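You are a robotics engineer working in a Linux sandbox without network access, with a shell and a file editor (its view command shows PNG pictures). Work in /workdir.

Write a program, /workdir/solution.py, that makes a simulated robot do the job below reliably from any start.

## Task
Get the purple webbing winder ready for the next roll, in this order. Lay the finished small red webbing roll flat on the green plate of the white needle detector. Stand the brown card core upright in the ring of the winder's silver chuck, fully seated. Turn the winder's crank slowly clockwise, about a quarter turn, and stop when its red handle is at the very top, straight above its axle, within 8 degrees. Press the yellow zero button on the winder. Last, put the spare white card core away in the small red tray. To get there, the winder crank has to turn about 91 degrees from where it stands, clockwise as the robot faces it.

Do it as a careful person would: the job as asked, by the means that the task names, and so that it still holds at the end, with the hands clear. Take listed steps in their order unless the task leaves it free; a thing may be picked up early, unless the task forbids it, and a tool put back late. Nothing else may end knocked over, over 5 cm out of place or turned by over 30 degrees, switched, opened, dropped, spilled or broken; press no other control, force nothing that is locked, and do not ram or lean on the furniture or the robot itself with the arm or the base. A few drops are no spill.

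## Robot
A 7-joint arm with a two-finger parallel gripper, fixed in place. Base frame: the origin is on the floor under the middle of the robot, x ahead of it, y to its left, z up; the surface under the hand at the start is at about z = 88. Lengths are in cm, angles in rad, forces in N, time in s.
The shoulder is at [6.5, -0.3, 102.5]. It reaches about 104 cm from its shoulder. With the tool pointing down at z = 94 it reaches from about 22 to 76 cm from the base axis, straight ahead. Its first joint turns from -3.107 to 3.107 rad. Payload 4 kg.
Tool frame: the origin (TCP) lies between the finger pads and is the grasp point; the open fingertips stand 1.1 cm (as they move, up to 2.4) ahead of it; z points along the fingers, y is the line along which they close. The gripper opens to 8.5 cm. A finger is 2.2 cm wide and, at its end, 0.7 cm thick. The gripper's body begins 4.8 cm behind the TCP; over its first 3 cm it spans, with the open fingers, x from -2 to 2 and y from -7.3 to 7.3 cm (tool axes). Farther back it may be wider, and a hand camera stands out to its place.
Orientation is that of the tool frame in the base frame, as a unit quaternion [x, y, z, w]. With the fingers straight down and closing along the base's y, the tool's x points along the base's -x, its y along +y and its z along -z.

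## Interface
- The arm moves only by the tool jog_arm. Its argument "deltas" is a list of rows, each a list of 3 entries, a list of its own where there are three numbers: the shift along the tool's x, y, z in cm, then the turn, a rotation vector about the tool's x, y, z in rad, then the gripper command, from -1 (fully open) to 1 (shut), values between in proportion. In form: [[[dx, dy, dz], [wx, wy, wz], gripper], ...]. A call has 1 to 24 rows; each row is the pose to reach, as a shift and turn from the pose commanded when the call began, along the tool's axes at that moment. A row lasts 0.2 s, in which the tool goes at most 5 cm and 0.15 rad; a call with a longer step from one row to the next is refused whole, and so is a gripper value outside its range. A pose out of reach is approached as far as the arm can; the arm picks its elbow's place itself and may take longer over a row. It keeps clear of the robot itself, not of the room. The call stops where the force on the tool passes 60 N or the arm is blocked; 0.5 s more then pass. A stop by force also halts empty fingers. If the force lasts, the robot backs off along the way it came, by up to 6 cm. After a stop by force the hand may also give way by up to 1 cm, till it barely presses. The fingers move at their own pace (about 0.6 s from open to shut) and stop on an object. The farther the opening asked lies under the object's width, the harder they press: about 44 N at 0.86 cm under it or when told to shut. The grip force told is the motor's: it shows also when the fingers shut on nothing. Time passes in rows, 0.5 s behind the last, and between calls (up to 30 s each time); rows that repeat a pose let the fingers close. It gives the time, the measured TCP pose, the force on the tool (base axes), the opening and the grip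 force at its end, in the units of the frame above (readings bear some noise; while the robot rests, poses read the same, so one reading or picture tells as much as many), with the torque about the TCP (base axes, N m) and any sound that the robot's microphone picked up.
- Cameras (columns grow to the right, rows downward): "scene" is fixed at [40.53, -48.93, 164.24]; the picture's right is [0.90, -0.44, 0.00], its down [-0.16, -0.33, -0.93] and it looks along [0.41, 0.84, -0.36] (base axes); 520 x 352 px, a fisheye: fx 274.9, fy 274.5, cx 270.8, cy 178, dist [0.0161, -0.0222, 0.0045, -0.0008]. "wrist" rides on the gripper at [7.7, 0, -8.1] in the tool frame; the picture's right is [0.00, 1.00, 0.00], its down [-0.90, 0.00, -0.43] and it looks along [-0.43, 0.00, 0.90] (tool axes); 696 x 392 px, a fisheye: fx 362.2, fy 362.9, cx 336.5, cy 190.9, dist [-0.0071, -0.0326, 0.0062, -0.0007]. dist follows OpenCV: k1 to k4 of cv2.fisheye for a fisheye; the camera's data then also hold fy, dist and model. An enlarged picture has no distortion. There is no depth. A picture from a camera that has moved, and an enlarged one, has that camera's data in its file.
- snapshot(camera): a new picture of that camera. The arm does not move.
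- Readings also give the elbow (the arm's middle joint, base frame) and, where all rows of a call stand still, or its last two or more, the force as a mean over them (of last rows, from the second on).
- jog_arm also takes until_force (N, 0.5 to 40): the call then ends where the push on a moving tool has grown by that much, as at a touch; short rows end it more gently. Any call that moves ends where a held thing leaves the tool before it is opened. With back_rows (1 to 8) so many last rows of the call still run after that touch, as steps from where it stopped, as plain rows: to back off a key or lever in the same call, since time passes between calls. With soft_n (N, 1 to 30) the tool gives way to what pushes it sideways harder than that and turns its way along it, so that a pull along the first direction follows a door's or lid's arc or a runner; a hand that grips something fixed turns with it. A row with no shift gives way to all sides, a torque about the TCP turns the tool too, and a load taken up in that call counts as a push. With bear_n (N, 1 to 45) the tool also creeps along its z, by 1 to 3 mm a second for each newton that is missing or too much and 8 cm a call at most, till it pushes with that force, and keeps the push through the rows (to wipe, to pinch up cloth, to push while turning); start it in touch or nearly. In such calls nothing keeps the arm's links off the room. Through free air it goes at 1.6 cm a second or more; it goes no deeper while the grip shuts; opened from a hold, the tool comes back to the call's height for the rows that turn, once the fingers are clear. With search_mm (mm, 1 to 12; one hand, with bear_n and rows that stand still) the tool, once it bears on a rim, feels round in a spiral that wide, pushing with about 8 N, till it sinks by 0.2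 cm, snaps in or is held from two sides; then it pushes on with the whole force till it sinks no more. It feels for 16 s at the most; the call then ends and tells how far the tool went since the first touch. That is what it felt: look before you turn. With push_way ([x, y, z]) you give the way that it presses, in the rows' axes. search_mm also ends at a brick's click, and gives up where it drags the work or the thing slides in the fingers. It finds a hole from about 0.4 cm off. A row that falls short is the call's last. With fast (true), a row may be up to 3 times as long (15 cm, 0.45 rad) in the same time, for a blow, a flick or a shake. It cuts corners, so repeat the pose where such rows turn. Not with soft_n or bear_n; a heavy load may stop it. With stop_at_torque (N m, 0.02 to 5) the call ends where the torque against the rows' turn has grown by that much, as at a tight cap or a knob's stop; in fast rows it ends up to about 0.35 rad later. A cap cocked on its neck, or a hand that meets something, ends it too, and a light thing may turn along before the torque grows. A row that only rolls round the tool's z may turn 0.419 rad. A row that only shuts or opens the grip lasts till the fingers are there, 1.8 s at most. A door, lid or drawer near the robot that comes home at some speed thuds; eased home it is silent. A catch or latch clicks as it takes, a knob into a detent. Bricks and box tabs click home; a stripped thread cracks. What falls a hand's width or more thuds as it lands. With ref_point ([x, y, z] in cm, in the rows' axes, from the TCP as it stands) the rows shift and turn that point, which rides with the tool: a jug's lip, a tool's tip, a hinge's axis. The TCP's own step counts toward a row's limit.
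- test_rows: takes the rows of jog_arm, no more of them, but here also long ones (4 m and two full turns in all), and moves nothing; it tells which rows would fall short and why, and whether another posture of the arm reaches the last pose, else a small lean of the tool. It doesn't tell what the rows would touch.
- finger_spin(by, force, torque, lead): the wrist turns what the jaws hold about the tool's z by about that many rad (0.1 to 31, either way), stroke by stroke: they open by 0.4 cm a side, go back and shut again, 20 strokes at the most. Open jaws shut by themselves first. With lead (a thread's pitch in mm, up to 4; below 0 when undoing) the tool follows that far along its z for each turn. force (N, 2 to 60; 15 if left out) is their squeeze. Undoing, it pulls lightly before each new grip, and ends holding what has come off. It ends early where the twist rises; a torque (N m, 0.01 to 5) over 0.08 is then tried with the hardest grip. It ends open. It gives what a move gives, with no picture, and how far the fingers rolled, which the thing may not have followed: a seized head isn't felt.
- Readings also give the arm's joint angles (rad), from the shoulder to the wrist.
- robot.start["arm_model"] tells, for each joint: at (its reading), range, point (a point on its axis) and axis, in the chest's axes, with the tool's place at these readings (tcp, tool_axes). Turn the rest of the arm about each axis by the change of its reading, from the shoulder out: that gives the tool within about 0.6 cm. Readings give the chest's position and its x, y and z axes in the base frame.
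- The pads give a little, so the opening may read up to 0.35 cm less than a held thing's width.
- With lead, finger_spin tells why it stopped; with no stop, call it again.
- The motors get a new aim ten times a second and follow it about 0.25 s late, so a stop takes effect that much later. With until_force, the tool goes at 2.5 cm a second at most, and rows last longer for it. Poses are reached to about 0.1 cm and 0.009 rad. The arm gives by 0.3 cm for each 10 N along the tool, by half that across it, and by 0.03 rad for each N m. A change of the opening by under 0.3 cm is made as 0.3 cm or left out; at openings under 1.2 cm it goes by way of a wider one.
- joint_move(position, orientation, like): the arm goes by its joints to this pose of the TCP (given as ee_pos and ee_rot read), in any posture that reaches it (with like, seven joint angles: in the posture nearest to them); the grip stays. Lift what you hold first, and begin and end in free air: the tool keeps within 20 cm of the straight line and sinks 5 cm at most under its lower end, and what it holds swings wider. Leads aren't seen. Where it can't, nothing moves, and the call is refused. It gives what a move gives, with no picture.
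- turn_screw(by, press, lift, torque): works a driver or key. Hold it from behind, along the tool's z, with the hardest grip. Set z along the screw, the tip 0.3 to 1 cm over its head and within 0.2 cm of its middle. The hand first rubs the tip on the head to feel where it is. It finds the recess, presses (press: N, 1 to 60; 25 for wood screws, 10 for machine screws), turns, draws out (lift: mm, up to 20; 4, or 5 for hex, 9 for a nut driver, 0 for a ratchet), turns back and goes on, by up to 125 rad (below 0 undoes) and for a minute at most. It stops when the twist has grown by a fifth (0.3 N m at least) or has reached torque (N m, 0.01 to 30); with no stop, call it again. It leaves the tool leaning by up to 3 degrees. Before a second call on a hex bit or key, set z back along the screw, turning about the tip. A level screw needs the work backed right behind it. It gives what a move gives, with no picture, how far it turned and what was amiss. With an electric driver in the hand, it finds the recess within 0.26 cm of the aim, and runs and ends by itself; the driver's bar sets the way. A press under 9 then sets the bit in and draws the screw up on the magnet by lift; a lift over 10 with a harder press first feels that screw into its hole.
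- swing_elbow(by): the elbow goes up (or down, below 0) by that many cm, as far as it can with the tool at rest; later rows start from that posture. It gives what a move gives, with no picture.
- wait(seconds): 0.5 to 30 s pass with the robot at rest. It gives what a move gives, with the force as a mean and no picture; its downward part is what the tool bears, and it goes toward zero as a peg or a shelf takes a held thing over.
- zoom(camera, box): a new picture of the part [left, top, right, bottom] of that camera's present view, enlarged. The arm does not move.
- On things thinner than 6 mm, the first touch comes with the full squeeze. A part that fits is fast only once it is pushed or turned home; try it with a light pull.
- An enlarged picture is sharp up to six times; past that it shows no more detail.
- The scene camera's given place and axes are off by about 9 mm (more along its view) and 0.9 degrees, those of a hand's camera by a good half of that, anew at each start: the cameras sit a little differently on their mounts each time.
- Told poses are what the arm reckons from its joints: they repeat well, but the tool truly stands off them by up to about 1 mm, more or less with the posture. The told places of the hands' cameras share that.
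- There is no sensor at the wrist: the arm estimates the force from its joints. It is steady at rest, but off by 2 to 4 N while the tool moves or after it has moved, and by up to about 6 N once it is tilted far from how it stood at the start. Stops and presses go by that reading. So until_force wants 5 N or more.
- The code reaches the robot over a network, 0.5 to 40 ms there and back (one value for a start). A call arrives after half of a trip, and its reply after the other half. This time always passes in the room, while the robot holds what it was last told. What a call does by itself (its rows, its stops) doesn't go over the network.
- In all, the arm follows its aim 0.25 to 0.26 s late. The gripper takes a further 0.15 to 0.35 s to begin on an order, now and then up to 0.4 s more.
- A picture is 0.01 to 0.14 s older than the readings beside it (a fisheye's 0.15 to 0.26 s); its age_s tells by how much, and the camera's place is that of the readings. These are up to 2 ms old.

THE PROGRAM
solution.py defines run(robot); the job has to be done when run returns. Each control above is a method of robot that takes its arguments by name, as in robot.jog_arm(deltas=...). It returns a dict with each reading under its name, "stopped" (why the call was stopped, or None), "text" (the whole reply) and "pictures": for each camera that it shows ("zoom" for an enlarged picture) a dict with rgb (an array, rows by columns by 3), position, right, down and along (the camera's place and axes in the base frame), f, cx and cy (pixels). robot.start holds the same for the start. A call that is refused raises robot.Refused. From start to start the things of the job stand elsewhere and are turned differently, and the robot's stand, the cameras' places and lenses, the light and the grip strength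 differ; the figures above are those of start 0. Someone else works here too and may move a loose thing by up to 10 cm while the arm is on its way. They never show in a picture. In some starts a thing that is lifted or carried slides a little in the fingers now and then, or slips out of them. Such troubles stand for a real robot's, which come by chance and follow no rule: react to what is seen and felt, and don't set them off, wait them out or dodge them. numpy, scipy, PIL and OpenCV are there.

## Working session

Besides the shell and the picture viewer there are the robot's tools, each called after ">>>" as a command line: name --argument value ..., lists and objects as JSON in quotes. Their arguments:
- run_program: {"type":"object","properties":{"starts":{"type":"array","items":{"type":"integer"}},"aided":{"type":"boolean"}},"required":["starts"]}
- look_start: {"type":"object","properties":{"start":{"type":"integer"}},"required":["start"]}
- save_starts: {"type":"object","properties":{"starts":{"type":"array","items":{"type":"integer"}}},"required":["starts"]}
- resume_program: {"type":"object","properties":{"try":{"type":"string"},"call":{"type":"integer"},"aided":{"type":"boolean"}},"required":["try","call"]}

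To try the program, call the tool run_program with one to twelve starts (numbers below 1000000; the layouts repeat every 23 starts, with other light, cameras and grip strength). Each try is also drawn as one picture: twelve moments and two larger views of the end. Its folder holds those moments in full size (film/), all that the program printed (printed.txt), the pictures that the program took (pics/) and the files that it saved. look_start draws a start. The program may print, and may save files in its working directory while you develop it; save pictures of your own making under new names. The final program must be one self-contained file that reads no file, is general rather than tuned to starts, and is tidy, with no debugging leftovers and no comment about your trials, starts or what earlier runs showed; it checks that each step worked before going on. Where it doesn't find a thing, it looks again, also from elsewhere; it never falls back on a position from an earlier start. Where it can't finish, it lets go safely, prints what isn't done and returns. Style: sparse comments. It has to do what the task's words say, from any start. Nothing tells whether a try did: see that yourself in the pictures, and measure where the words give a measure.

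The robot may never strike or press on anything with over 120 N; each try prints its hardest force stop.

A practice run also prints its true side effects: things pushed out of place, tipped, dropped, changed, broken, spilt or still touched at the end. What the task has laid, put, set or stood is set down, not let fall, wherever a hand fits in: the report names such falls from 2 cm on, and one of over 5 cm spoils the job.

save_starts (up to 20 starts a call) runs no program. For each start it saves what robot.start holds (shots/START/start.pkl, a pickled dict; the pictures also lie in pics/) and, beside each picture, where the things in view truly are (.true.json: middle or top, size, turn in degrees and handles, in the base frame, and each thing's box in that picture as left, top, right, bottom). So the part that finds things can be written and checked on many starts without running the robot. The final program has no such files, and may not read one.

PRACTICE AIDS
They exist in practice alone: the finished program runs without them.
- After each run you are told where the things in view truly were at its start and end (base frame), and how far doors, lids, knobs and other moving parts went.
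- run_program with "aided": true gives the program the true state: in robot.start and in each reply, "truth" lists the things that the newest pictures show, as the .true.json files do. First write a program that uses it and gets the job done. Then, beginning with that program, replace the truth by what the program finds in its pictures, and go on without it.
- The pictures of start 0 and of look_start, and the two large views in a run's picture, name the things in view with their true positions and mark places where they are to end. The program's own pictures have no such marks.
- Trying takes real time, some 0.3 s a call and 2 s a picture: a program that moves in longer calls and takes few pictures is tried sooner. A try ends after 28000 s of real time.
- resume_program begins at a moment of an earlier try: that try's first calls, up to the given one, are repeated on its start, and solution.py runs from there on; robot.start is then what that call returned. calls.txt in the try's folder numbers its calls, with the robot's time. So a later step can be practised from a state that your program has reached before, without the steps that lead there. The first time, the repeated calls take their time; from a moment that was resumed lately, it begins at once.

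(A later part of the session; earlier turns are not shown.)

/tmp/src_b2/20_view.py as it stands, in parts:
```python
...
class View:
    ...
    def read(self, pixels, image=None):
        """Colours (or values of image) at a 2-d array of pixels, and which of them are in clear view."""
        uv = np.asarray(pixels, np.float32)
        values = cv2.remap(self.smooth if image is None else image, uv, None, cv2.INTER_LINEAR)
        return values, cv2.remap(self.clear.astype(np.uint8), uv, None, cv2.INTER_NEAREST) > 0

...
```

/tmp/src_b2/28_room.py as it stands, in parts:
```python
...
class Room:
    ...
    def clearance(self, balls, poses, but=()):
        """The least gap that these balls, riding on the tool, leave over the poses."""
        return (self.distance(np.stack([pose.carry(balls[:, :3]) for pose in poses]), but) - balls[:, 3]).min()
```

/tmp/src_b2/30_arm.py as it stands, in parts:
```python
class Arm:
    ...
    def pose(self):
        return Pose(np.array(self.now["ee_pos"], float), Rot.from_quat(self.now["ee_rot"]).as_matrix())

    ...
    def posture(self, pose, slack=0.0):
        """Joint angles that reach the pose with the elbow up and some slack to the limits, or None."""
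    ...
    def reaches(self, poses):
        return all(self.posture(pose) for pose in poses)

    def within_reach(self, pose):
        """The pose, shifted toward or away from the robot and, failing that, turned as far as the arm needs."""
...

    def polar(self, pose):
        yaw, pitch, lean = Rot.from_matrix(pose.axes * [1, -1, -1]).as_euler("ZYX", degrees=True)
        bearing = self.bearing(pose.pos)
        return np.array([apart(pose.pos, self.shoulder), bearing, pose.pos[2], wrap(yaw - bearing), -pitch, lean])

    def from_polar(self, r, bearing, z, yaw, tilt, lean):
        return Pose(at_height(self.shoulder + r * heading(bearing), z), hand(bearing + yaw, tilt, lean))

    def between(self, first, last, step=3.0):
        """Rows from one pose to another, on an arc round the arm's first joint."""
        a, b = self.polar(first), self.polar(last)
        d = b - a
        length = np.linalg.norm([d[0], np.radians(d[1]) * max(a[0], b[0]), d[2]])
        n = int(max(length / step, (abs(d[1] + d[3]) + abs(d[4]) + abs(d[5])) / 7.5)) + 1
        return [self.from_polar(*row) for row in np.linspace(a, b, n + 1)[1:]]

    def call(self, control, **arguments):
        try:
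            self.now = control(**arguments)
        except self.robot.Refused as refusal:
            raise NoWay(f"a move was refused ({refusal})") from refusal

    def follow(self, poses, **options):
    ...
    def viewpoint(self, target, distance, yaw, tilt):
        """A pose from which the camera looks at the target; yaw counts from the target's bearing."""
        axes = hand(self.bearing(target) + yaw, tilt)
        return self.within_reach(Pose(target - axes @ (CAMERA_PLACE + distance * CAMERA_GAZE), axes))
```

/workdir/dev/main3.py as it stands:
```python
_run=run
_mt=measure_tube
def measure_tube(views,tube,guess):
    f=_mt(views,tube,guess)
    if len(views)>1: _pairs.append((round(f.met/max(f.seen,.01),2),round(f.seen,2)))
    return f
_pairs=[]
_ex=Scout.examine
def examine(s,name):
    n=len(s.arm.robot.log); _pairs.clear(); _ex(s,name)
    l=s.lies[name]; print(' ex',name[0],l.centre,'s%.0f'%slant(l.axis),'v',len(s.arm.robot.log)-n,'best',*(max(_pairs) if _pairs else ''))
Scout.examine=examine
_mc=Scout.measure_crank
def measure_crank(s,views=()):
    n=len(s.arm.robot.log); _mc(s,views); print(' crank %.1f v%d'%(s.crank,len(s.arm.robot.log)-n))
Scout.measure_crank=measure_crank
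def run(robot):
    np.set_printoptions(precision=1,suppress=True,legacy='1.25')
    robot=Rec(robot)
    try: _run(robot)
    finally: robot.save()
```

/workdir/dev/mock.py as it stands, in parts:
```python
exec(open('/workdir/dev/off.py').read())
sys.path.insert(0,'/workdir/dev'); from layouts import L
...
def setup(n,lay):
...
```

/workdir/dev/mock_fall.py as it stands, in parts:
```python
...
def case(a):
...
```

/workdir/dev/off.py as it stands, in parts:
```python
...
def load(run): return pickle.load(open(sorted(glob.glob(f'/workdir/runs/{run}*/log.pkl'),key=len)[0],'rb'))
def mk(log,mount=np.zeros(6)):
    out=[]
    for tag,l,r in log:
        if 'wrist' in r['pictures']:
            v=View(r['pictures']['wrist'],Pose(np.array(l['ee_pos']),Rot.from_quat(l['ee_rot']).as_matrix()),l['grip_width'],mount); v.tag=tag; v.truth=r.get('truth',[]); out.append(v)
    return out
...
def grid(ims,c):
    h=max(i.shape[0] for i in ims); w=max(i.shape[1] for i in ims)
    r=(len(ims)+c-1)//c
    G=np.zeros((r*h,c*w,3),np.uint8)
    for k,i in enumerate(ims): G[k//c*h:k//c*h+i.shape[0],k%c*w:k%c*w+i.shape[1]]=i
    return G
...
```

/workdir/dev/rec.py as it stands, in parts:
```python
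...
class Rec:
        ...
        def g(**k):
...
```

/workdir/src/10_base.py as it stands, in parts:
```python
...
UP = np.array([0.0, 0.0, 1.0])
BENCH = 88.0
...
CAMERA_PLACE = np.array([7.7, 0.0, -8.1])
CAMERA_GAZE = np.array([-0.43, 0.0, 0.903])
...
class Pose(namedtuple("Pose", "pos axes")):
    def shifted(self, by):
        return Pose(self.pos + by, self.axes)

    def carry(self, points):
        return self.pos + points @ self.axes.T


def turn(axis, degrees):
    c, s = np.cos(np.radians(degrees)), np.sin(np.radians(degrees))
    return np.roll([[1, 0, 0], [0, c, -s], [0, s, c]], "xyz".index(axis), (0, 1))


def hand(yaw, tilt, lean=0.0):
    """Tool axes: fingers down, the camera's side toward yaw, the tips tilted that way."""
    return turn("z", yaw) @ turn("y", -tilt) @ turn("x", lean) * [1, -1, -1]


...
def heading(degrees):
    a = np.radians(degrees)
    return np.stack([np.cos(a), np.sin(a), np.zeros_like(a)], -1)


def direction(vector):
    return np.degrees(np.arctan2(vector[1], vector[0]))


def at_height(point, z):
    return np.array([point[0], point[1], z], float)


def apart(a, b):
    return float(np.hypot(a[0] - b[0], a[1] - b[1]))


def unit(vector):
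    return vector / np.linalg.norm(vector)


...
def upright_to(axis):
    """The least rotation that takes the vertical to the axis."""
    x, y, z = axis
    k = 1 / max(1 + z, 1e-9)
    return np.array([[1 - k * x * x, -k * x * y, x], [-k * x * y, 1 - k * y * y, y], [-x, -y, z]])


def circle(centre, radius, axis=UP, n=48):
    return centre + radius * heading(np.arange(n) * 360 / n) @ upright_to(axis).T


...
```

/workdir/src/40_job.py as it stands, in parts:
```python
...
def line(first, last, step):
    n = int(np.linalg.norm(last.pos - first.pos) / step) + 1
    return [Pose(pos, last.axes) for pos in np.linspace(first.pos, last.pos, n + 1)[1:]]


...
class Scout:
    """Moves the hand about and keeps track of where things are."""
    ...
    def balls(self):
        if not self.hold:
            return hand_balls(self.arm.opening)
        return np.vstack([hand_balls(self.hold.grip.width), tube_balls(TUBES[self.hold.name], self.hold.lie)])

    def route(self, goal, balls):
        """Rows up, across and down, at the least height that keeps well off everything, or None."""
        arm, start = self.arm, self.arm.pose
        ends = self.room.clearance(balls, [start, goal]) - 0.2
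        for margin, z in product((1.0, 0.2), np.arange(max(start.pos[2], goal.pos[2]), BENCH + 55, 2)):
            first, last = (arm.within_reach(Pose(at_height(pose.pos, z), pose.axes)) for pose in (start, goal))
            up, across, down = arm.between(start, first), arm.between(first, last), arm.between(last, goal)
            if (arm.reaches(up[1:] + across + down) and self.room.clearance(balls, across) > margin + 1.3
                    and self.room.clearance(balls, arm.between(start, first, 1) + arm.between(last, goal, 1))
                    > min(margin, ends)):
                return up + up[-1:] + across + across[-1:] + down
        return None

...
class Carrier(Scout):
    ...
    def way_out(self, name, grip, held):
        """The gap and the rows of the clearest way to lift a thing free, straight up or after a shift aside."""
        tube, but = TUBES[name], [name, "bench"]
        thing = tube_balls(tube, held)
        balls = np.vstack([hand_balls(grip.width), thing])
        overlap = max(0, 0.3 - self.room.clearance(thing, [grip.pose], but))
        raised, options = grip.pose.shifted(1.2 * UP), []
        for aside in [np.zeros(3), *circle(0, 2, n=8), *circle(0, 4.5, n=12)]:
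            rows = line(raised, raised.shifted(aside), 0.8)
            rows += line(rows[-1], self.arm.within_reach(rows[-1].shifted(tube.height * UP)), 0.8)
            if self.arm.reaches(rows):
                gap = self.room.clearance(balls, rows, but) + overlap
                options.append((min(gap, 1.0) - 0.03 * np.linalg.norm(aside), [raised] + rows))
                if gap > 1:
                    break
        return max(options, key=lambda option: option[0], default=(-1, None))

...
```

```bash
cd /workdir && cp -r src /tmp/src_b3 && python - <<'E'
import re
p='src/30_arm.py'; s=open(p).read()
s=s.replace('''    def call(self, control, **arguments):''','''    def bent(self, first, last):
        """Like between, but bent where that way is out of reach."""
        rows = self.between(first, last)
        if self.reaches(rows):
            return rows
        corners = [first, *map(self.within_reach, rows[1:-1:2]), last]
        return [row for a, b in zip(corners, corners[1:]) for row in self.between(a, b)]

    def call(self, control, **arguments):''')
open(p,'w').write(s)
p='src/40_job.py'; s=open(p).read()
s=s.replace("up, across, down = arm.between(start, first), arm.between(first, last), arm.between(last, goal)","up, across, down = arm.between(start, first), arm.bent(first, last), arm.between(last, goal)")
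s=s.replace('''        for aside in [np.zeros(3), *circle(0, 2, n=8), *circle(0, 4.5, n=12)]:
            rows = line(raised, raised.shifted(aside), 0.8)
            rows += line(rows[-1], self.arm.within_reach(rows[-1].shifted(tube.height * UP)), 0.8)
            if self.arm.reaches(rows):
                gap = self.room.clearance(balls, rows, but) + overlap
''','''        for aside in [np.zeros(3), *circle(0, 2, n=8), *circle(0, 4.5, n=12), *circle(0, 7, n=12)]:
            rows = line(raised, raised.shifted(aside), 0.8)
            rows += line(rows[-1], self.arm.within_reach(rows[-1].shifted(tube.height * UP)), 0.8)
            if self.arm.reaches(rows):
                onward = line(rows[-1], rows[-1].shifted(10 * UP), 1.5)
                gap = self.room.clearance(balls, rows + onward, but) + overlap
''')
open(p,'w').write(s)
E
cat dev/off.py | head -40; export OMP_NUM_THREADS=1; time timeout 560 python dev/mock_fall.py 40 lying
```

```text
import sys,glob,pickle,os
src=''.join(open(f).read() for f in sorted(glob.glob('/workdir/src/*.py')))
exec(compile(src,'sol','exec'))
def load(run): return pickle.load(open(sorted(glob.glob(f'/workdir/runs/{run}*/log.pkl'),key=len)[0],'rb'))
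def mk(log,mount=np.zeros(6)):
    out=[]
    for tag,l,r in log:
        if 'wrist' in r['pictures']:
            v=View(r['pictures']['wrist'],Pose(np.array(l['ee_pos']),Rot.from_quat(l['ee_rot']).as_matrix()),l['grip_width'],mount); v.tag=tag; v.truth=r.get('truth',[]); out.append(v)
    return out
def tr(vs,name):
    d={}
    for v in vs:
        for t in v.truth:
            if t['name']==name: d[tuple(t.get('centre',t.get('top')))]=t
    return list(d.values())
def grid(ims,c):
    h=max(i.shape[0] for i in ims); w=max(i.shape[1] for i in ims)
    r=(len(ims)+c-1)//c
    G=np.zeros((r*h,c*w,3),np.uint8)
    for k,i in enumerate(ims): G[k//c*h:k//c*h+i.shape[0],k%c*w:k%c*w+i.shape[1]]=i
    return G
np.set_printoptions(precision=2,suppress=True,linewidth=170)

def calibrated(run):
    f=f'/tmp/cal_{run}.pkl'
    V=mk(load(run))
    if not os.path.exists(f):
        c=find_roll(V[0],101.85).centre; pickle.dump(calibrate(V[:4],c+[-15,3,0]),open(f,'wb'))
    m,ok=pickle.load(open(f,'rb'))
    for v in V: v.remount(m)
    return V,m,ok
def draw(v,P,col=(0,255,0),im=None,k=2):
    if im is None: im=cv2.resize(v.rgb[:,:,::-1],None,fx=k,fy=k,interpolation=cv2.INTER_CUBIC)
    for p in v.project(np.reshape(P,(-1,3))): cv2.circle(im,(int(p[0]*k+(k-1)/2+.5),int(p[1]*k+(k-1)/2+.5)),1,col,-1)
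    return im
lying 12 L14 b [  6.03 -19.59   2.6 ] ax [0.43 0.9  0.  ] FAIL Failed('the brown core was not found')['take_stock', 'examine', 'search'] rows 228 calls 20 bad 0 12s bG y-124 t10 l0 gap1.1 as2.0 
lying 14 L3 b [-15.64   8.65   2.6 ] ax [ 0.64 -0.77  0.  ] FAIL Failed('too many tries went wrong')[] rows 710 calls 64 bad 0 30s  {'Trying again: there is no room to move the brown core.'}
lying 24 L8 b [-14.01   1.61   2.6 ] ax [-1.   -0.04  0.  ] FAIL Failed('too many tries went wrong')[] rows 1280 calls 102 bad 0 24s  {'Trying again: there is no room to move the brown core.'}
lying 38 L5 b [-14.24  -1.14   2.6 ] ax [-0.79  0.61  0.  ] FAIL Failed('the brown core was not found')['take_stock', 'examine', 'search'] rows 207 calls 19 bad 0 12s bG y-73 t9 l20 gap0.5 as2.0 
{'lying': '36/40'}
real	1m54.548s
user	3m43.473s
sys	0m0.429s
```

```bash
cd /workdir && cat > /tmp/dbg.py <<'E'
src0=open('/workdir/dev/mock_fall.py').read().split("from multiprocessing")[0]
exec(src0)
_t=Scout.travel
def travel(s,goal):
    try: _t(s,goal)
    except NoWay:
        if not getattr(s,'said',0):
            s.said=1; arm=s.arm; start=arm.pose; balls=s.balls()
            print('start',arm.polar(start),'goal',arm.polar(goal),arm.posture(start),'hold',s.hold and s.hold.name,file=sys.stderr)
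            for z in np.arange(max(start.pos[2], goal.pos[2]), BENCH + 55, 4):
                first, last = (arm.within_reach(Pose(at_height(pose.pos, z), pose.axes)) for pose in (start, goal))
                up, across, down = arm.between(start, first), arm.bent(first, last), arm.between(last, goal)
                print(z,arm.polar(first),[''.join('.' if arm.posture(p) else 'X' for p in r) for r in (up,across,down)],[round(s.room.clearance(balls,r),2) for r in (up,across,down)],file=sys.stderr)
        raise
Scout.travel=travel
for k in sys.argv[1:]: print(case(('lying',int(k))))
E
OMP_NUM_THREADS=1 python /tmp/dbg.py 12 38
```

```text
('lying', "12 L14 b [  6.03 -19.59   2.6 ] ax [0.43 0.9  0.  ] FAIL Failed('the brown core was not found')['take_stock', 'examine', 'search'] rows 228 calls 20 bad 0 11s bG y-124 t10 l0 gap1.1 as2.0 ")
('lying', "38 L5 b [-14.24  -1.14   2.6 ] ax [-0.79  0.61  0.  ] FAIL Failed('the brown core was not found')['take_stock', 'examine', 'search'] rows 207 calls 19 bad 0 11s bG y-73 t9 l20 gap0.5 as2.0 ")start [ 56.69  32.85 103.71  87.15 -80.    -0.  ] goal [ 53.37  38.48 117.36   0.    28.    -0.  ] [1.0552595857311233, 1.0813174583271028, 0.0, 0.9217371089365178, 1.1628956449549328, 1.9612384378935463, 1.0091554754250671] hold None
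117.36172912147948 [ 41.69  32.85 117.36  34.86 -11.    -0.  ] ['.XXXXXXXXXXXXXX..', '..........', '.'] [np.float64(-0.05), np.float64(11.29), np.float64(11.29)]
121.36172912147948 [ 56.69  32.85 121.36  17.43  12.    -0.  ] ['XXXXXXXXXXXXXXXXXXXX..', '....', '..'] [np.float64(1.65), np.float64(14.69), np.float64(11.29)]
125.36172912147948 [ 53.69  32.85 125.36  17.43  12.    -0.  ] ['XXXXXXXXXXXXXXXXXXXXX.', '....', '...'] [np.float64(1.48), np.float64(18.7), np.float64(11.29)]
129.36172912147947 [ 44.69  32.85 129.36  17.43  12.    -0.  ] ['XXXXXXXXXXXXXXXXXXXXX.', '....', '....'] [np.float64(1.0), np.float64(22.97), np.float64(11.29)]
133.36172912147947 [ 56.69  32.85 133.36   0.    35.    -0.  ] ['XXXXXXXXXXXXXXXXXXXXXXX....', '...', '......'] [np.float64(1.76), np.float64(26.66), np.float64(11.29)]
137.36172912147947 [ 55.69  32.85 137.36   0.    35.    -0.  ] ['XXXXXXXXXXXXXXXXXXXXXXXXX..', '...', '.......'] [np.float64(1.76), np.float64(30.67), np.float64(11.29)]
141.36172912147947 [ 48.69  32.85 141.36   0.    35.    -0.  ] ['XXXXXXXXXXXXXXXXXXXXXXXXX..', '...', '.........'] [np.float64(1.44), np.float64(35.41), np.float64(11.29)]
start [ 54.13  29.12 103.84  90.88 -80.    -0.  ] goal [ 51.2   34.23 117.36   0.    28.    -0.  ] [1.0247182198910636, 0.9828432244606671, 0.0, 1.144413475329595, 1.1396319254267802, 1.8860030512163024, 0.8999852634400212] hold None
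117.36172912147948 [ 42.13  29.12 117.36  36.35 -11.    -0.  ] ['...XXXXXXXXXXXX..', '..........', '.'] [np.float64(0.92), np.float64(11.27), np.float64(11.28)]
121.36172912147948 [ 54.13  29.12 121.36  18.18  12.     0.  ] ['..XXXXXXXXXXXXXXXXX...', '....', '..'] [np.float64(2.06), np.float64(14.7), np.float64(11.28)]
125.36172912147948 [ 54.13  29.12 125.36  18.18  12.     0.  ] ['..XXXXXXXXXXXXXXXXXXX.', '....', '...'] [np.float64(2.15), np.float64(18.7), np.float64(11.28)]
129.36172912147947 [ 45.13  29.12 129.36  18.18  12.     0.  ] ['..XXXXXXXXXXXXXXXXXXX.', '....', '....'] [np.float64(1.72), np.float64(22.93), np.float64(11.28)]
133.36172912147947 [ 54.13  29.12 133.36   0.    35.     0.  ] ['..XXXXXXXXXXXXXXXXXXXXX.....', '..', '......'] [np.float64(2.19), np.float64(26.68), np.float64(11.28)]
137.36172912147947 [ 54.13  29.12 137.36   0.    35.     0.  ] ['..XXXXXXXXXXXXXXXXXXXXXXX...', '...', '.......'] [np.float64(2.23), np.float64(30.66), np.float64(11.28)]
141.36172912147947 [ 49.13  29.12 141.36   0.    35.     0.  ] ['..XXXXXXXXXXXXXXXXXXXXXXXX..', '...', '.........'] [np.float64(2.09), np.float64(35.02), np.float64(11.28)]
```

```bash
cd /workdir && python - <<'E'
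p='src/30_arm.py'; s=open(p).read()
a=s.index("    def polar(self, pose):"); b=s.index("    def call(self, control")
s=s[:a]+'''    def polar(self, pose):
        """Reach, bearing and height; then, counted from the bearing, the roll and the tilts ahead and aside."""
        bearing = self.bearing(pose.pos)
        axes = turn("z", -bearing) @ pose.axes
        tilting = upright_to(-axes[:, 2])
        aside, back, _ = Rot.from_matrix(tilting).as_rotvec(degrees=True)
        return np.array([apart(pose.pos, self.shoulder), bearing, pose.pos[2],
                         direction(axes[:, 0] @ tilting), -back, aside])

    def from_polar(self, r, bearing, z, roll, ahead, aside):
        tilting = Rot.from_rotvec([aside, -ahead, 0], degrees=True).as_matrix()
        return Pose(at_height(self.shoulder + r * heading(bearing), z), turn("z", bearing) @ tilting @ hand(roll, 0))

    def between(self, first, last, step=3.0):
        """Rows from one pose to another, on an arc round the arm's first joint."""
        a, b = self.polar(first), self.polar(last)
        d = b - a
        length = np.linalg.norm([d[0], np.radians(d[1]) * max(a[0], b[0]), d[2]])
        n = int(max(length / step, (abs(d[1]) + abs(d[3]) + np.hypot(*d[4:])) / 8)) + 1
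        return [self.from_polar(*row) for row in np.linspace(a, b, n + 1)[1:]]

'''+s[b:]
open(p,'w').write(s)
p='src/40_job.py'; s=open(p).read()
s=s.replace("arm.bent(first, last)","arm.between(first, last)")
open(p,'w').write(s)
E
export OMP_NUM_THREADS=1; time timeout 560 python dev/mock_fall.py 40 lying;  time timeout 300 python dev/mock.py
```

```text
lying 14 L3 b [-15.64   8.65   2.6 ] ax [ 0.64 -0.77  0.  ] FAIL Failed('too many tries went wrong')[] rows 840 calls 64 bad 0 31s  {'Trying again: there is no room to move the brown core.'}
lying 24 L8 b [-14.01   1.61   2.6 ] ax [-1.   -0.04  0.  ] FAIL Failed('too many tries went wrong')[] rows 1410 calls 102 bad 0 24s  {'Trying again: there is no room to move the brown core.'}
{'lying': '38/40'}
0 ok rows 695 calls 66 bad 0 5s r y-2 t0 l0 gap0.9 as2.0 | b y31 t21 l12 gap1.2 as4.5 | w y4 t0 l0 gap2.9 as0.0 
1 ok rows 688 calls 66 bad 0 5s r y5 t0 l0 gap0.9 as2.0 | b y7 t0 l0 gap1.6 as0.0 | w y3 t0 l0 gap2.9 as0.0 
2 ok rows 681 calls 65 bad 0 5s r y-6 t0 l0 gap0.9 as2.0 | b y-36 t0 l0 gap2.9 as1.0 | w y-2 t0 l0 gap2.0 as0.0 
3 ok rows 684 calls 66 bad 0 6s r y-5 t0 l0 gap0.9 as2.0 | b y-5 t0 l0 gap2.9 as0.0 | w y20 t0 l0 gap1.8 as0.0 
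4 ok rows 675 calls 66 bad 0 7s r y-5 t0 l0 gap0.9 as2.0 | b y-1 t0 l0 gap2.9 as0.0 | w y49 t0 l0 gap2.4 as0.0 
5 ok rows 678 calls 65 bad 0 6s r y2 t0 l0 gap0.9 as2.0 | b y4 t0 l0 gap2.9 as0.0 | w y1 t0 l0 gap2.9 as0.0 
6 ok rows 693 calls 66 bad 0 5s r y0 t0 l0 gap0.9 as2.0 | b y5 t0 l0 gap2.9 as0.0 | w y-2 t12 l-0 gap2.7 as0.0 
7 ok rows 693 calls 67 bad 0 7s r y-5 t0 l0 gap0.9 as2.0 | b y3 t0 l0 gap1.8 as0.0 | w y7 t0 l0 gap2.9 as0.0 
8 ok rows 667 calls 65 bad 0 6s r y-5 t0 l0 gap0.9 as2.0 | b y-7 t0 l0 gap1.6 as0.0 | w y38 t9 l7 gap2.1 as1.0 
9 ok rows 702 calls 68 bad 0 5s r y42 t0 l0 gap0.9 as2.0 | b y2 t24 l1 gap1.6 as2.0 | w y16 t0 l0 gap2.9 as1.0 
10 ok rows 674 calls 66 bad 0 6s r y-5 t0 l0 gap0.9 as2.0 | b y6 t12 l1 gap1.4 as2.0 | w y-2 t0 l0 gap2.9 as0.0 
11 ok rows 668 calls 66 bad 0 6s r y-5 t0 l0 gap0.9 as2.0 | b y-3 t0 l0 gap2.5 as0.0 | w y4 t0 l0 gap2.9 as0.0 
12 ok rows 672 calls 65 bad 0 5s r y0 t0 l0 gap0.9 as2.0 | b y-0 t0 l0 gap2.9 as0.0 | w y0 t0 l0 gap2.8 as2.0 
13 ok rows 673 calls 66 bad 0 5s r y-5 t0 l0 gap0.9 as2.0 | b y-1 t0 l0 gap1.6 as0.0 | w y5 t0 l0 gap2.9 as0.0 
14 ok rows 675 calls 65 bad 0 5s r y-2 t0 l0 gap0.9 as2.0 | b y5 t0 l0 gap1.6 as0.0 | w y-5 t0 l0 gap2.9 as0.0 
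15 ok rows 667 calls 65 bad 0 4s r y5 t0 l0 gap0.9 as2.0 | b y-6 t0 l0 gap1.2 as2.0 | w y27 t11 l5 gap1.6 as0.0 
16 ok rows 668 calls 65 bad 0 4s r y0 t0 l0 gap0.9 as2.0 | b y3 t0 l0 gap1.9 as0.0 | w y28 t0 l0 gap2.8 as2.0 
17 ok rows 688 calls 67 bad 0 5s r y-5 t0 l0 gap0.9 as2.0 | b y1 t0 l0 gap1.4 as0.0 | w y-3 t0 l0 gap2.5 as0.0 
18 ok rows 657 calls 64 bad 0 4s r y0 t0 l0 gap0.9 as2.0 | b y24 t11 l5 gap1.6 as2.0 | w y-1 t0 l0 gap2.9 as0.0 
19 ok rows 692 calls 66 bad 0 4s r y42 t0 l0 gap0.9 as2.0 | b y-2 t0 l0 gap1.6 as0.0 | w y5 t0 l0 gap2.9 as0.0 
20 ok rows 687 calls 66 bad 0 4s r y-2 t0 l0 gap0.9 as2.0 | b y-18 t11 l-4 gap1.3 as2.0 | w y1 t0 l0 gap2.9 as0.0 
21 ok rows 681 calls 65 bad 0 4s r y-5 t0 l0 gap0.9 as2.0 | b y-7 t0 l0 gap1.6 as0.0 | w y-3 t24 l-1 gap1.4 as2.0 
22 ok rows 690 calls 66 bad 0 4s r y-0 t0 l0 gap0.9 as2.0 | b y2 t0 l0 gap2.9 as0.0 | w y-22 t0 l0 gap2.6 as0.0 
real	1m38.903s
user	3m10.832s
sys	0m0.719s

real	1m0.881s
user	1m56.155s
sys	0m0.495s
```

```bash
cd /workdir && cat src/*.py dev/rec.py dev/main3.py > solution.py && python -c "import solution"
```

```text
(no output)
```

>>> run_program --starts '[46,54,61,64,66,67]' --aided true

```text
start 46: the program ran to its end; ended at 229 s after 124 calls; force stops 0; side effects: none; picture: runs/015_start46/film.png
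truly, at the start (base frame, cm): small webbing roll middle [55.8, 27.0, 101.8], turned 179.0 degrees; needle detector plate top [71.8, -18.0, 94.3], turned -90.0 degrees; card core middle [39.4, 30.4, 90.7], turned 159.0 degrees; winder chuck top [55.8, 27.0, 99.4], turned -1.0 degrees; winder crank middle [44.1, 31.0, 97.4], turned to 88.9 degrees (shut 0.0, open 360.0); webbing winder zero button middle [70.8, 27.0, 104.5], slid to -0.0 (shut 0.0, open 0.4); card core middle [38.0, 44.0, 90.7], turned -85.0 degrees; red tray middle [37.9, -23.1, 90.7], turned -12.0 degrees; winder chuck middle [55.8, 27.0, 99.5], turned to 88.9 degrees (shut 0.0, open 360.0)
truly, at the end (base frame, cm): small webbing roll middle [69.6, -18.0, 95.5], turned 134.0 degrees; needle detector plate top [71.8, -18.0, 94.3], turned -90.0 degrees; card core middle [55.6, 26.9, 102.1], turned -154.0 degrees; winder chuck top [55.8, 27.0, 99.4], turned 89.0 degrees; winder crank middle [44.1, 27.1, 101.5], turned to 178.6 degrees (shut 0.0, open 360.0); webbing winder zero button middle [70.8, 27.0, 104.5], slid to -0.0 (shut 0.0, open 0.4); card core middle [38.0, -23.2, 91.1], turned 139.0 degrees; red tray middle [37.9, -23.1, 90.7], turned -12.0 degrees; winder chuck middle [55.8, 27.0, 99.5], turned to 178.6 degrees (shut 0.0, open 360.0)
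truly, parts that move: winder crank turns from 0 (shut) to 360 (open) degrees: 88.9 at the start, 88.1 to 178.6 on the way, 178.6 at the end; webbing winder zero button slides from 0 (shut) to 4 (open) mm: -0 at the start, -0 to 4 on the way, -0 at the end; winder chuck turns from 0 (shut) to 360 (open) degrees: 88.9 at the start, 88.1 to 178.6 on the way, 178.6 at the end; counting scale sample button slides from 0 (shut) to 4 (open) mm: -0 at the start, -0 to -0 on the way, -0 at the end; detector gain dial turns from 0 (shut) to 140 (open) degrees: 0 at the start, 0 to 0 on the way, 0 at the end; needle detector power switch turns from 0 (shut) to 90 (open) degrees: 0 at the start, 0 to 0 on the way, 0 at the end; sample size dial turns from 0 (shut) to 140 (open) degrees: 0 at the start, 0 to 0 on the way, 0 at the end; supply platter turns from 0 (shut) to 360 (open) degrees: -0 at the start, -70.3 to -0 on the way, -70.3 at the end
 crank 0.8 v0
 ex r [ 69.6 -18.   95.4] s0 v 2 best 0.97 0.93
 ex b [ 55.6  27.2 102. ] s0 v 2 best 0.88 1.0
 crank -2.5 v2
 crank 88.4 v2
 ex w [ 38.  -23.3  91.1] s0 v 2 best 0.95 1.0
 ex b [ 55.5  27.  102. ] s0 v 2 best 0.8 1.0
 crank 88.3 v2

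start 54: the program ran to its end; ended at 224 s after 124 calls; force stops 0; side effects: none; picture: runs/015_start54/film.png
truly, at the start (base frame, cm): small webbing roll middle [50.8, 27.0, 101.8], turned 179.0 degrees; needle detector plate top [66.8, -18.0, 94.3], turned -90.0 degrees; card core middle [23.2, 46.8, 90.7], turned -65.0 degrees; winder chuck top [50.8, 27.0, 99.4], turned -1.0 degrees; winder crank middle [39.1, 31.0, 97.4], turned to 88.9 degrees (shut 0.0, open 360.0); webbing winder zero button middle [65.8, 27.0, 104.5], slid to -0.0 (shut 0.0, open 0.4); card core middle [65.1, 42.4, 90.7], turned -118.0 degrees; red tray middle [27.7, 18.0, 90.7], turned 91.0 degrees; winder chuck middle [50.8, 27.0, 99.5], turned to 88.9 degrees (shut 0.0, open 360.0)
truly, at the end (base frame, cm): small webbing roll middle [64.8, -17.8, 95.5], turned 134.0 degrees; needle detector plate top [66.8, -18.0, 94.3], turned -90.0 degrees; card core middle [50.8, 27.0, 102.1], turned -23.0 degrees; winder chuck top [50.8, 27.0, 99.4], turned 88.0 degrees; winder crank middle [39.1, 27.1, 101.5], turned to 177.7 degrees (shut 0.0, open 360.0); webbing winder zero button middle [65.8, 27.0, 104.5], slid to -0.0 (shut 0.0, open 0.4); card core middle [27.7, 18.2, 91.1], turned -130.0 degrees; red tray middle [27.7, 18.0, 90.7], turned 91.0 degrees; winder chuck middle [50.8, 27.0, 99.5], turned to 177.7 degrees (shut 0.0, open 360.0)
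truly, parts that move: winder crank turns from 0 (shut) to 360 (open) degrees: 88.9 at the start, 88.1 to 177.7 on the way, 177.7 at the end; webbing winder zero button slides from 0 (shut) to 4 (open) mm: -0 at the start, -0 to 4 on the way, -0 at the end; winder chuck turns from 0 (shut) to 360 (open) degrees: 88.9 at the start, 88.1 to 177.7 on the way, 177.7 at the end; counting scale sample button slides from 0 (shut) to 4 (open) mm: -0 at the start, -0 to -0 on the way, -0 at the end; detector gain dial turns from 0 (shut) to 140 (open) degrees: 0 at the start, 0 to 0 on the way, 0 at the end; needle detector power switch turns from 0 (shut) to 90 (open) degrees: 0 at the start, 0 to 0 on the way, 0 at the end; sample size dial turns from 0 (shut) to 140 (open) degrees: 0 at the start, 0 to 0 on the way, 0 at the end; supply platter turns from 0 (shut) to 360 (open) degrees: -0 at the start, -69.7 to -0 on the way, -69.7 at the end
 crank -2.0 v0
 ex r [ 64.8 -17.7  95.5] s0 v 2 best 0.96 0.89
 ex b [ 50.7  27.1 102.1] s0 v 2 best 0.84 1.0
 crank -1.9 v2
 crank 86.7 v2
 ex w [27.7 18.3 91.1] s0 v 2 best 0.96 0.76
 ex b [ 50.8  27.  102.1] s0 v 2 best 0.88 1.0
 crank 86.6 v2

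start 61: the program ran to its end; ended at 232 s after 129 calls; force stops 0; side effects: none; picture: runs/015_start61/film.png
truly, at the start (base frame, cm): small webbing roll middle [60.8, 22.0, 101.8], turned 179.0 degrees; needle detector plate top [76.8, -23.0, 94.3], turned -90.0 degrees; card core middle [40.0, 27.5, 90.7], turned 76.0 degrees; winder chuck top [60.8, 22.0, 99.4], turned -1.0 degrees; winder crank middle [49.1, 26.0, 97.4], turned to 88.9 degrees (shut 0.0, open 360.0); card core middle [65.6, 36.8, 90.7], turned 170.0 degrees; red tray middle [38.8, -6.3, 90.7], turned 38.0 degrees
truly, at the end (base frame, cm): small webbing roll middle [70.4, -22.7, 95.5], turned 164.0 degrees; needle detector plate top [76.8, -23.0, 94.3], turned -90.0 degrees; card core middle [60.6, 21.9, 102.1], turned 180.0 degrees; winder chuck top [60.8, 22.0, 99.4], turned 87.0 degrees; winder crank middle [49.1, 22.2, 101.5], turned to 177.1 degrees (shut 0.0, open 360.0); webbing winder zero button middle [75.8, 22.0, 104.5], slid to -0.0 (shut 0.0, open 0.4); card core middle [38.8, -6.1, 91.1], turned 111.0 degrees; red tray middle [38.8, -6.3, 90.7], turned 38.0 degrees; winder chuck middle [60.8, 22.0, 99.5], turned to 177.1 degrees (shut 0.0, open 360.0)
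truly, parts that move: winder crank turns from 0 (shut) to 360 (open) degrees: 88.9 at the start, 86.7 to 177.2 on the way, 177.1 at the end; winder chuck turns from 0 (shut) to 360 (open) degrees: 88.9 at the start, 86.7 to 177.2 on the way, 177.1 at the end; webbing winder zero button slides from 0 (shut) to 4 (open) mm: -0 at the start, -0 to 4 on the way, -0 at the end; counting scale sample button slides from 0 (shut) to 4 (open) mm: -0 at the start, -0 to -0 on the way, -0 at the end; sample size dial turns from 0 (shut) to 140 (open) degrees: 0 at the start, 0 to 0 on the way, 0 at the end; detector gain dial turns from 0 (shut) to 140 (open) degrees: 0 at the start, 0 to 0 on the way, 0 at the end; needle detector power switch turns from 0 (shut) to 90 (open) degrees: 0 at the start, 0 to 0 on the way, 0 at the end; supply platter turns from 0 (shut) to 360 (open) degrees: -0 at the start, -70.3 to -0 on the way, -70.3 at the end
 crank -3.6 v0
 ex r [ 70.3 -22.7  95.5] s0 v 2 best 0.97 0.92
 ex b [40.  27.5 90.6] s0 v 2 best 0.92 1.0
 ex b [ 60.6  22.1 102. ] s0 v 2 best 0.92 1.0
 crank -2.3 v2
 crank 87.9 v2
 ex w [38.7 -6.  91.1] s0 v 2 best 0.97 1.0
 ex b [ 60.5  21.9 102. ] s0 v 2 best 0.93 1.0
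 crank 87.8 v2

start 64: the program ran to its end; ended at 229 s after 123 calls; force stops 0; side effects: none; picture: runs/015_start64/film.png
truly, at the start (base frame, cm): small webbing roll middle [60.8, 27.0, 101.8], turned 179.0 degrees; needle detector plate top [76.8, -18.0, 94.3], turned -90.0 degrees; card core middle [55.0, 56.7, 90.7], turned -28.0 degrees; winder crank middle [49.1, 31.0, 97.4], turned to 88.9 degrees (shut 0.0, open 360.0); webbing winder zero button middle [75.8, 27.0, 104.5], slid to -0.0 (shut 0.0, open 0.4); card core middle [49.5, 47.6, 90.7], turned 40.0 degrees; red tray middle [41.8, 22.0, 90.7], turned 109.0 degrees
truly, at the end (base frame, cm): small webbing roll middle [72.5, -18.1, 95.5], turned 178.0 degrees; needle detector plate top [76.8, -18.0, 94.3], turned -90.0 degrees; card core middle [61.0, 27.0, 102.1], turned 40.0 degrees; winder chuck top [60.8, 27.0, 99.4], turned 90.0 degrees; winder crank middle [49.1, 27.0, 101.5], turned to 179.9 degrees (shut 0.0, open 360.0); webbing winder zero button middle [75.8, 27.0, 104.5], slid to -0.0 (shut 0.0, open 0.4); card core middle [41.7, 21.8, 91.1], turned 10.0 degrees; red tray middle [41.8, 22.0, 90.7], turned 109.0 degrees; winder chuck middle [60.8, 27.0, 99.5], turned to 179.9 degrees (shut 0.0, open 360.0)
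truly, parts that move: winder crank turns from 0 (shut) to 360 (open) degrees: 88.9 at the start, 88.8 to 179.9 on the way, 179.9 at the end; webbing winder zero button slides from 0 (shut) to 4 (open) mm: -0 at the start, -0 to 4 on the way, -0 at the end; winder chuck turns from 0 (shut) to 360 (open) degrees: 88.9 at the start, 88.8 to 179.9 on the way, 179.9 at the end; winder chuck turns from 0 (shut) to 360 (open) degrees: 88.9 at the start, 88.8 to 179.9 on the way, 179.9 at the end; counting scale sample button slides from 0 (shut) to 4 (open) mm: -0 at the start, -0 to -0 on the way, -0 at the end; sample size dial turns from 0 (shut) to 140 (open) degrees: 0 at the start, 0 to 0 on the way, 0 at the end; detector gain dial turns from 0 (shut) to 140 (open) degrees: 0 at the start, 0 to 0 on the way, 0 at the end; needle detector power switch turns from 0 (shut) to 90 (open) degrees: 0 at the start, 0 to 0 on the way, 0 at the end
 crank 0.6 v0
 ex r [ 72.4 -18.2  95.6] s0 v 2 best 0.98 0.92
 ex b [ 60.7  26.6 102.1] s0 v 2 best 0.91 1.0
 crank -1.9 v2
 crank 87.6 v2
 ex w [41.6 21.8 91.1] s0 v 2 best 0.95 1.0
 ex b [ 60.9  26.9 102.1] s0 v 2 best 0.91 1.0
 crank 90.1 v2

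start 66: the program ran to its end; ended at 243 s after 133 calls; force stops 0; side effects: none; picture: runs/015_start66/film.png
truly, at the start (base frame, cm): small webbing roll middle [55.8, 27.0, 101.8], turned 179.0 degrees; needle detector plate top [71.8, -18.0, 94.3], turned -90.0 degrees; card core middle [43.0, 26.8, 90.7], turned 132.0 degrees; winder chuck top [55.8, 27.0, 99.4], turned -1.0 degrees; winder crank middle [44.1, 31.0, 97.4], turned to 88.9 degrees (shut 0.0, open 360.0); webbing winder zero button middle [70.8, 27.0, 104.5], slid to -0.0 (shut 0.0, open 0.4); card core middle [30.3, 44.5, 90.7], turned -67.0 degrees; red tray middle [39.0, -13.4, 90.7], turned 169.0 degrees
truly, at the end (base frame, cm): small webbing roll middle [69.8, -17.8, 95.5], turned 136.0 degrees; needle detector plate top [71.8, -18.0, 94.3], turned -90.0 degrees; card core middle [55.4, 26.9, 102.1], turned -140.0 degrees; winder chuck top [55.8, 27.0, 99.4], turned 90.0 degrees; winder crank middle [44.1, 27.0, 101.5], turned to 180.3 degrees (shut 0.0, open 360.0); webbing winder zero button middle [70.8, 27.0, 104.5], slid to -0.0 (shut 0.0, open 0.4); card core middle [39.0, -13.4, 91.1], turned 158.0 degrees; red tray middle [39.0, -13.4, 90.7], turned 168.0 degrees; winder chuck middle [55.8, 27.0, 99.5], turned to 180.3 degrees (shut 0.0, open 360.0)
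truly, parts that move: winder crank turns from 0 (shut) to 360 (open) degrees: 88.9 at the start, 88.6 to 180.3 on the way, 180.3 at the end; webbing winder zero button slides from 0 (shut) to 4 (open) mm: -0 at the start, -0 to 4 on the way, -0 at the end; winder chuck turns from 0 (shut) to 360 (open) degrees: 88.9 at the start, 88.6 to 180.3 on the way, 180.3 at the end; counting scale sample button slides from 0 (shut) to 4 (open) mm: -0 at the start, -0 to -0 on the way, -0 at the end; detector gain dial turns from 0 (shut) to 140 (open) degrees: 0 at the start, 0 to 0 on the way, 0 at the end; needle detector power switch turns from 0 (shut) to 90 (open) degrees: 0 at the start, 0 to 0 on the way, 0 at the end; sample size dial turns from 0 (shut) to 140 (open) degrees: 0 at the start, 0 to 0 on the way, 0 at the end; supply platter turns from 0 (shut) to 360 (open) degrees: -0 at the start, -71.3 to -0 on the way, -71.3 at the end
 crank -0.0 v0
 ex r [ 69.8 -17.9  95.5] s0 v 2 best 0.97 0.93
 ex b [ 55.8  27.4 102.1] s0 v 2 best 0.85 1.0
 crank -2.0 v2
 crank 89.0 v2
 ex w [ 39.  -13.4  91.2] s0 v 2 best 0.97 1.0
 ex b [ 55.4  26.9 102. ] s0 v 4 best 0.91 1.0
 crank 89.1 v2

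start 67: the program ran to its end; ended at 284 s after 160 calls; force stops 0; side effects: none; picture: runs/015_start67/film.png
truly, at the start (base frame, cm): small webbing roll middle [50.8, 27.0, 101.8], turned 179.0 degrees; needle detector plate top [66.8, -18.0, 94.3], turned -90.0 degrees; card core middle [23.4, 47.7, 90.7], turned 90.0 degrees; winder chuck top [50.8, 27.0, 99.4], turned -1.0 degrees; winder crank middle [39.1, 31.0, 97.4], turned to 88.9 degrees (shut 0.0, open 360.0); card core middle [36.4, 22.7, 90.7], turned 140.0 degrees; red tray middle [29.4, 0.4, 90.7], turned -159.0 degrees; winder chuck middle [50.8, 27.0, 99.5], turned to 88.9 degrees (shut 0.0, open 360.0)
truly, at the end (base frame, cm): small webbing roll middle [64.7, -17.9, 95.5], turned 133.0 degrees; needle detector plate top [66.8, -18.0, 94.3], turned -90.0 degrees; card core middle [50.7, 26.8, 102.1], turned 135.0 degrees; winder chuck top [50.8, 27.0, 99.4], turned 89.0 degrees; winder crank middle [39.1, 27.0, 101.5], turned to 179.3 degrees (shut 0.0, open 360.0); webbing winder zero button middle [65.8, 27.0, 104.5], slid to -0.0 (shut 0.0, open 0.4); card core middle [29.2, 0.3, 91.1], turned 61.0 degrees; red tray middle [29.5, 0.4, 90.7], turned -159.0 degrees; winder chuck middle [50.8, 27.0, 99.5], turned to 179.3 degrees (shut 0.0, open 360.0)
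truly, parts that move: winder crank turns from 0 (shut) to 360 (open) degrees: 88.9 at the start, 87.7 to 179.3 on the way, 179.3 at the end; winder chuck turns from 0 (shut) to 360 (open) degrees: 88.9 at the start, 87.7 to 179.3 on the way, 179.3 at the end; webbing winder zero button slides from 0 (shut) to 4 (open) mm: -0 at the start, -0 to 3.6 on the way, -0 at the end; counting scale sample button slides from 0 (shut) to 4 (open) mm: -0 at the start, -0 to -0 on the way, -0 at the end; winder chuck turns from 0 (shut) to 360 (open) degrees: 88.9 at the start, 88.6 to 179.3 on the way, 179.3 at the end; detector gain dial turns from 0 (shut) to 140 (open) degrees: 0 at the start, 0 to 0 on the way, 0 at the end; needle detector power switch turns from 0 (shut) to 90 (open) degrees: 0 at the start, 0 to 0 on the way, 0 at the end; sample size dial turns from 0 (shut) to 140 (open) degrees: 0 at the start, 0 to 0 on the way, 0 at the end
 crank 1.1 v0
 ex r [ 64.8 -17.8  95.5] s0 v 2 best 0.98 0.92
 ex b [ 50.5  27.3 102.1] s0 v 2 best 0.95 1.0
 crank -1.9 v2
 crank 88.2 v2
 ex w [29.2  0.3 91.1] s0 v 8 best 1.0 0.45
 ex b [ 50.5  26.9 102. ] s0 v 2 best 0.93 1.0
 crank 88.3 v2
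```

```bash
cd /workdir && cat > /tmp/v.py <<'E'
exec(open('/workdir/dev/off.py').read())
run=sys.argv[1]; V=mk(load(run)); print(len(V))
a,b=int(sys.argv[2]),int(sys.argv[3])
ims=[]
for i in range(a,b):
    im=V[i].rgb[:,:,::-1].copy(); cv2.putText(im,str(i%len(V)),(10,30),0,1,(0,255,0),2); ims.append(im)
G=grid(ims,int(sys.argv[4]) if len(sys.argv)>4 else 3)
k=min(1,1600/G.shape[1]); cv2.imwrite('/workdir/v/g.png',cv2.resize(G,None,fx=k,fy=k,interpolation=cv2.INTER_AREA))
E
python /tmp/v.py 015_start67 -13 -4
```

```text
39
```

View /workdir/v/g.png

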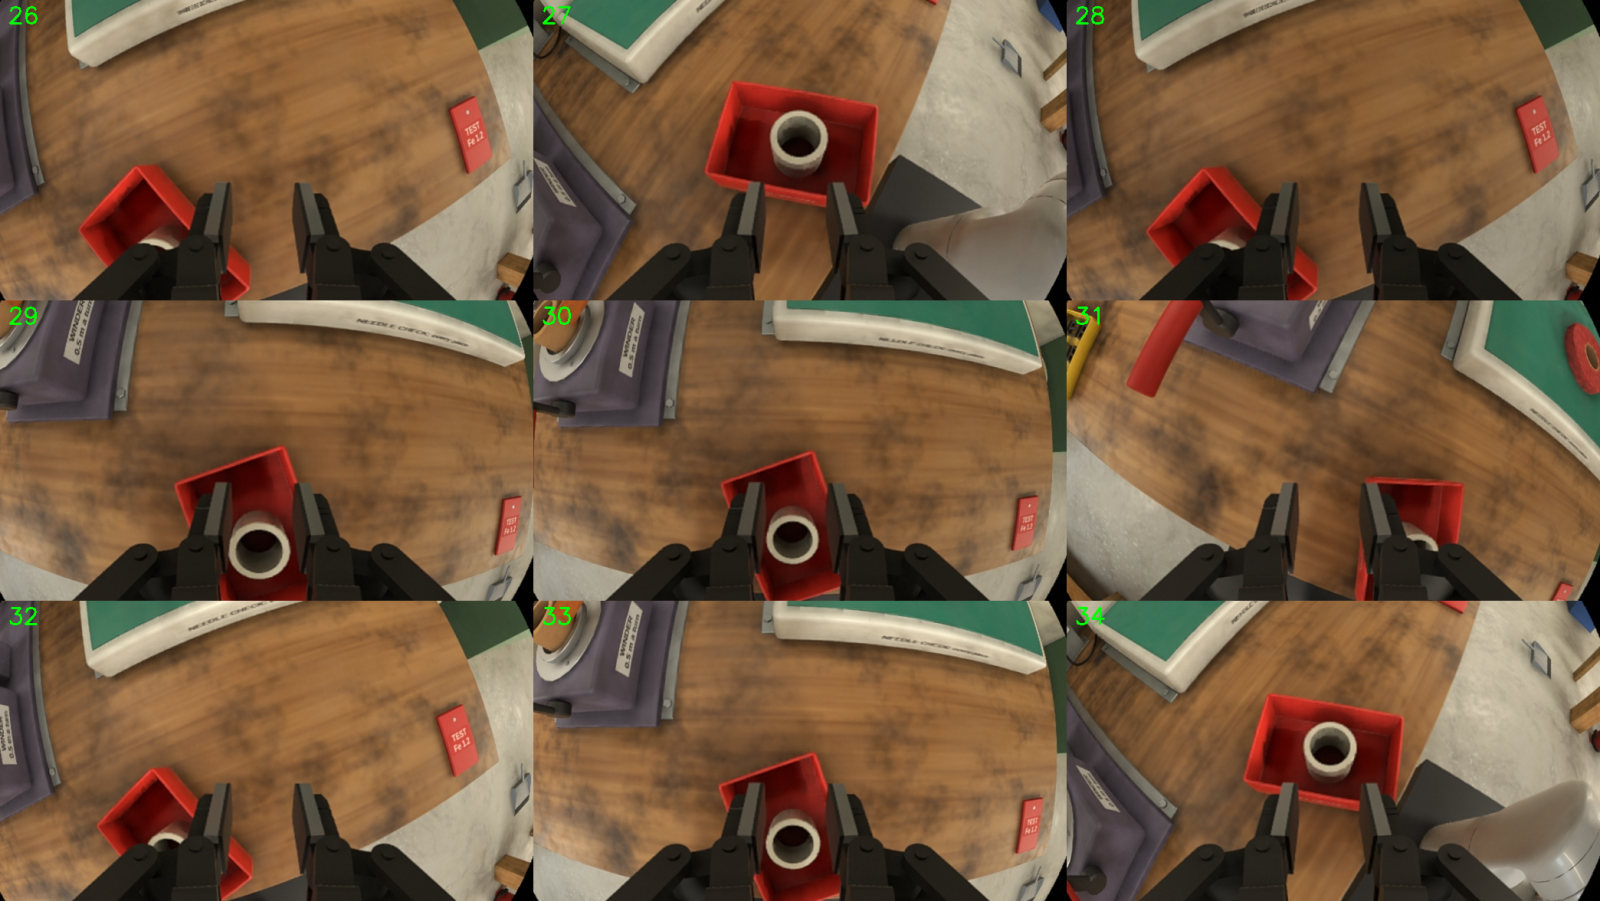

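```bash
cd /workdir && python - <<'E'
p='src/30_arm.py'; s=open(p).read()
a=s.index("        axes = hand(self.bearing(target) + yaw, tilt)\n")
s=s[:a]+'''        turns = [hand(self.bearing(target) + yaw, tilt - steeper) for steeper in range(0, 30, 4)]
        poses = [Pose(target - axes @ (CAMERA_PLACE + distance * CAMERA_GAZE), axes) for axes in turns]
        return next((pose for pose in poses if self.posture(pose, 1.0)), None) or self.within_reach(poses[0])
'''
open(p,'w').write(s)
E
cat > /tmp/vp.py <<'E'
exec(open('/workdir/dev/mock.py').read().split("if __name__")[0])
bot,job=setup(0,L[0]); arm=job.arm
for r in (16,20,23,26,30,34,38,45,55,65,75):
  for d,yaw,tilt,z in ((26,0,28,91),(42,70,18,88),(42,-80,18,88)):
    t=at_height(arm.shoulder+r*heading(0),z); p=arm.viewpoint(t,d,yaw,tilt)
    v=(t-p.carry(CAMERA_PLACE))@p.axes
    print(r,arm.polar(p)[[0,2,3,4,5]].round(),'off %.0f'%np.degrees(np.arccos(unit(v)@unit(CAMERA_GAZE))),end=' | ')
  print()
E
python /tmp/vp.py
```

```text
16 [ 18. 107.   0.   4.   0.] off 0 | 16 [ 16. 120.  68.   7.  17.] off 0 | 16 [ 16. 120. -78.   4. -18.] off 0 | 
20 [ 20. 107.   0.  12.   0.] off 0 | 20 [ 20. 120.  68.   7.  17.] off 0 | 20 [ 20. 120. -78.   4. -18.] off 0 | 
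23 [ 22. 107.   0.  16.   0.] off 0 | 23 [ 23. 120.  69.   7.  17.] off 0 | 23 [ 23. 120. -78.   4. -18.] off 0 | 
26 [ 24. 107.   0.  20.   0.] off 0 | 26 [ 26. 120.  69.   7.  17.] off 0 | 26 [ 26. 120. -79.   4. -18.] off 0 | 
30 [ 27. 106.   0.  24.   0.] off 0 | 30 [ 30. 120.  69.   6.  17.] off 0 | 30 [ 30. 120. -79.   3. -18.] off 0 | 
34 [ 30. 106.   0.  28.   0.] off 0 | 34 [ 34. 120.  69.   6.  17.] off 0 | 34 [ 34. 120. -79.   3. -18.] off 0 | 
38 [ 34. 106.   0.  28.   0.] off 0 | 38 [ 38. 120.  69.   6.  17.] off 0 | 38 [ 38. 120. -79.   3. -18.] off 0 | 
45 [ 41. 106.   0.  28.   0.] off 0 | 45 [ 45. 120.  69.   6.  17.] off 0 | 45 [ 45. 120. -79.   3. -18.] off 0 | 
55 [ 51. 106.   0.  28.   0.] off 0 | 55 [ 55. 120.  69.   6.  17.] off 0 | 55 [ 54. 120. -79.   3. -18.] off 1 | 
65 [ 61. 106.   0.  28.   0.] off 0 | 65 [ 56. 120.  69.   6.  17.] off 12 | 65 [ 54. 120. -79.   3. -18.] off 15 | 
75 [ 71. 106.   0.  28.   0.] off 0 | 75 [ 56. 120.  70.   6.  17.] off 25 | 75 [ 58. 120. -64.  10. -14.] off 22 | 
```

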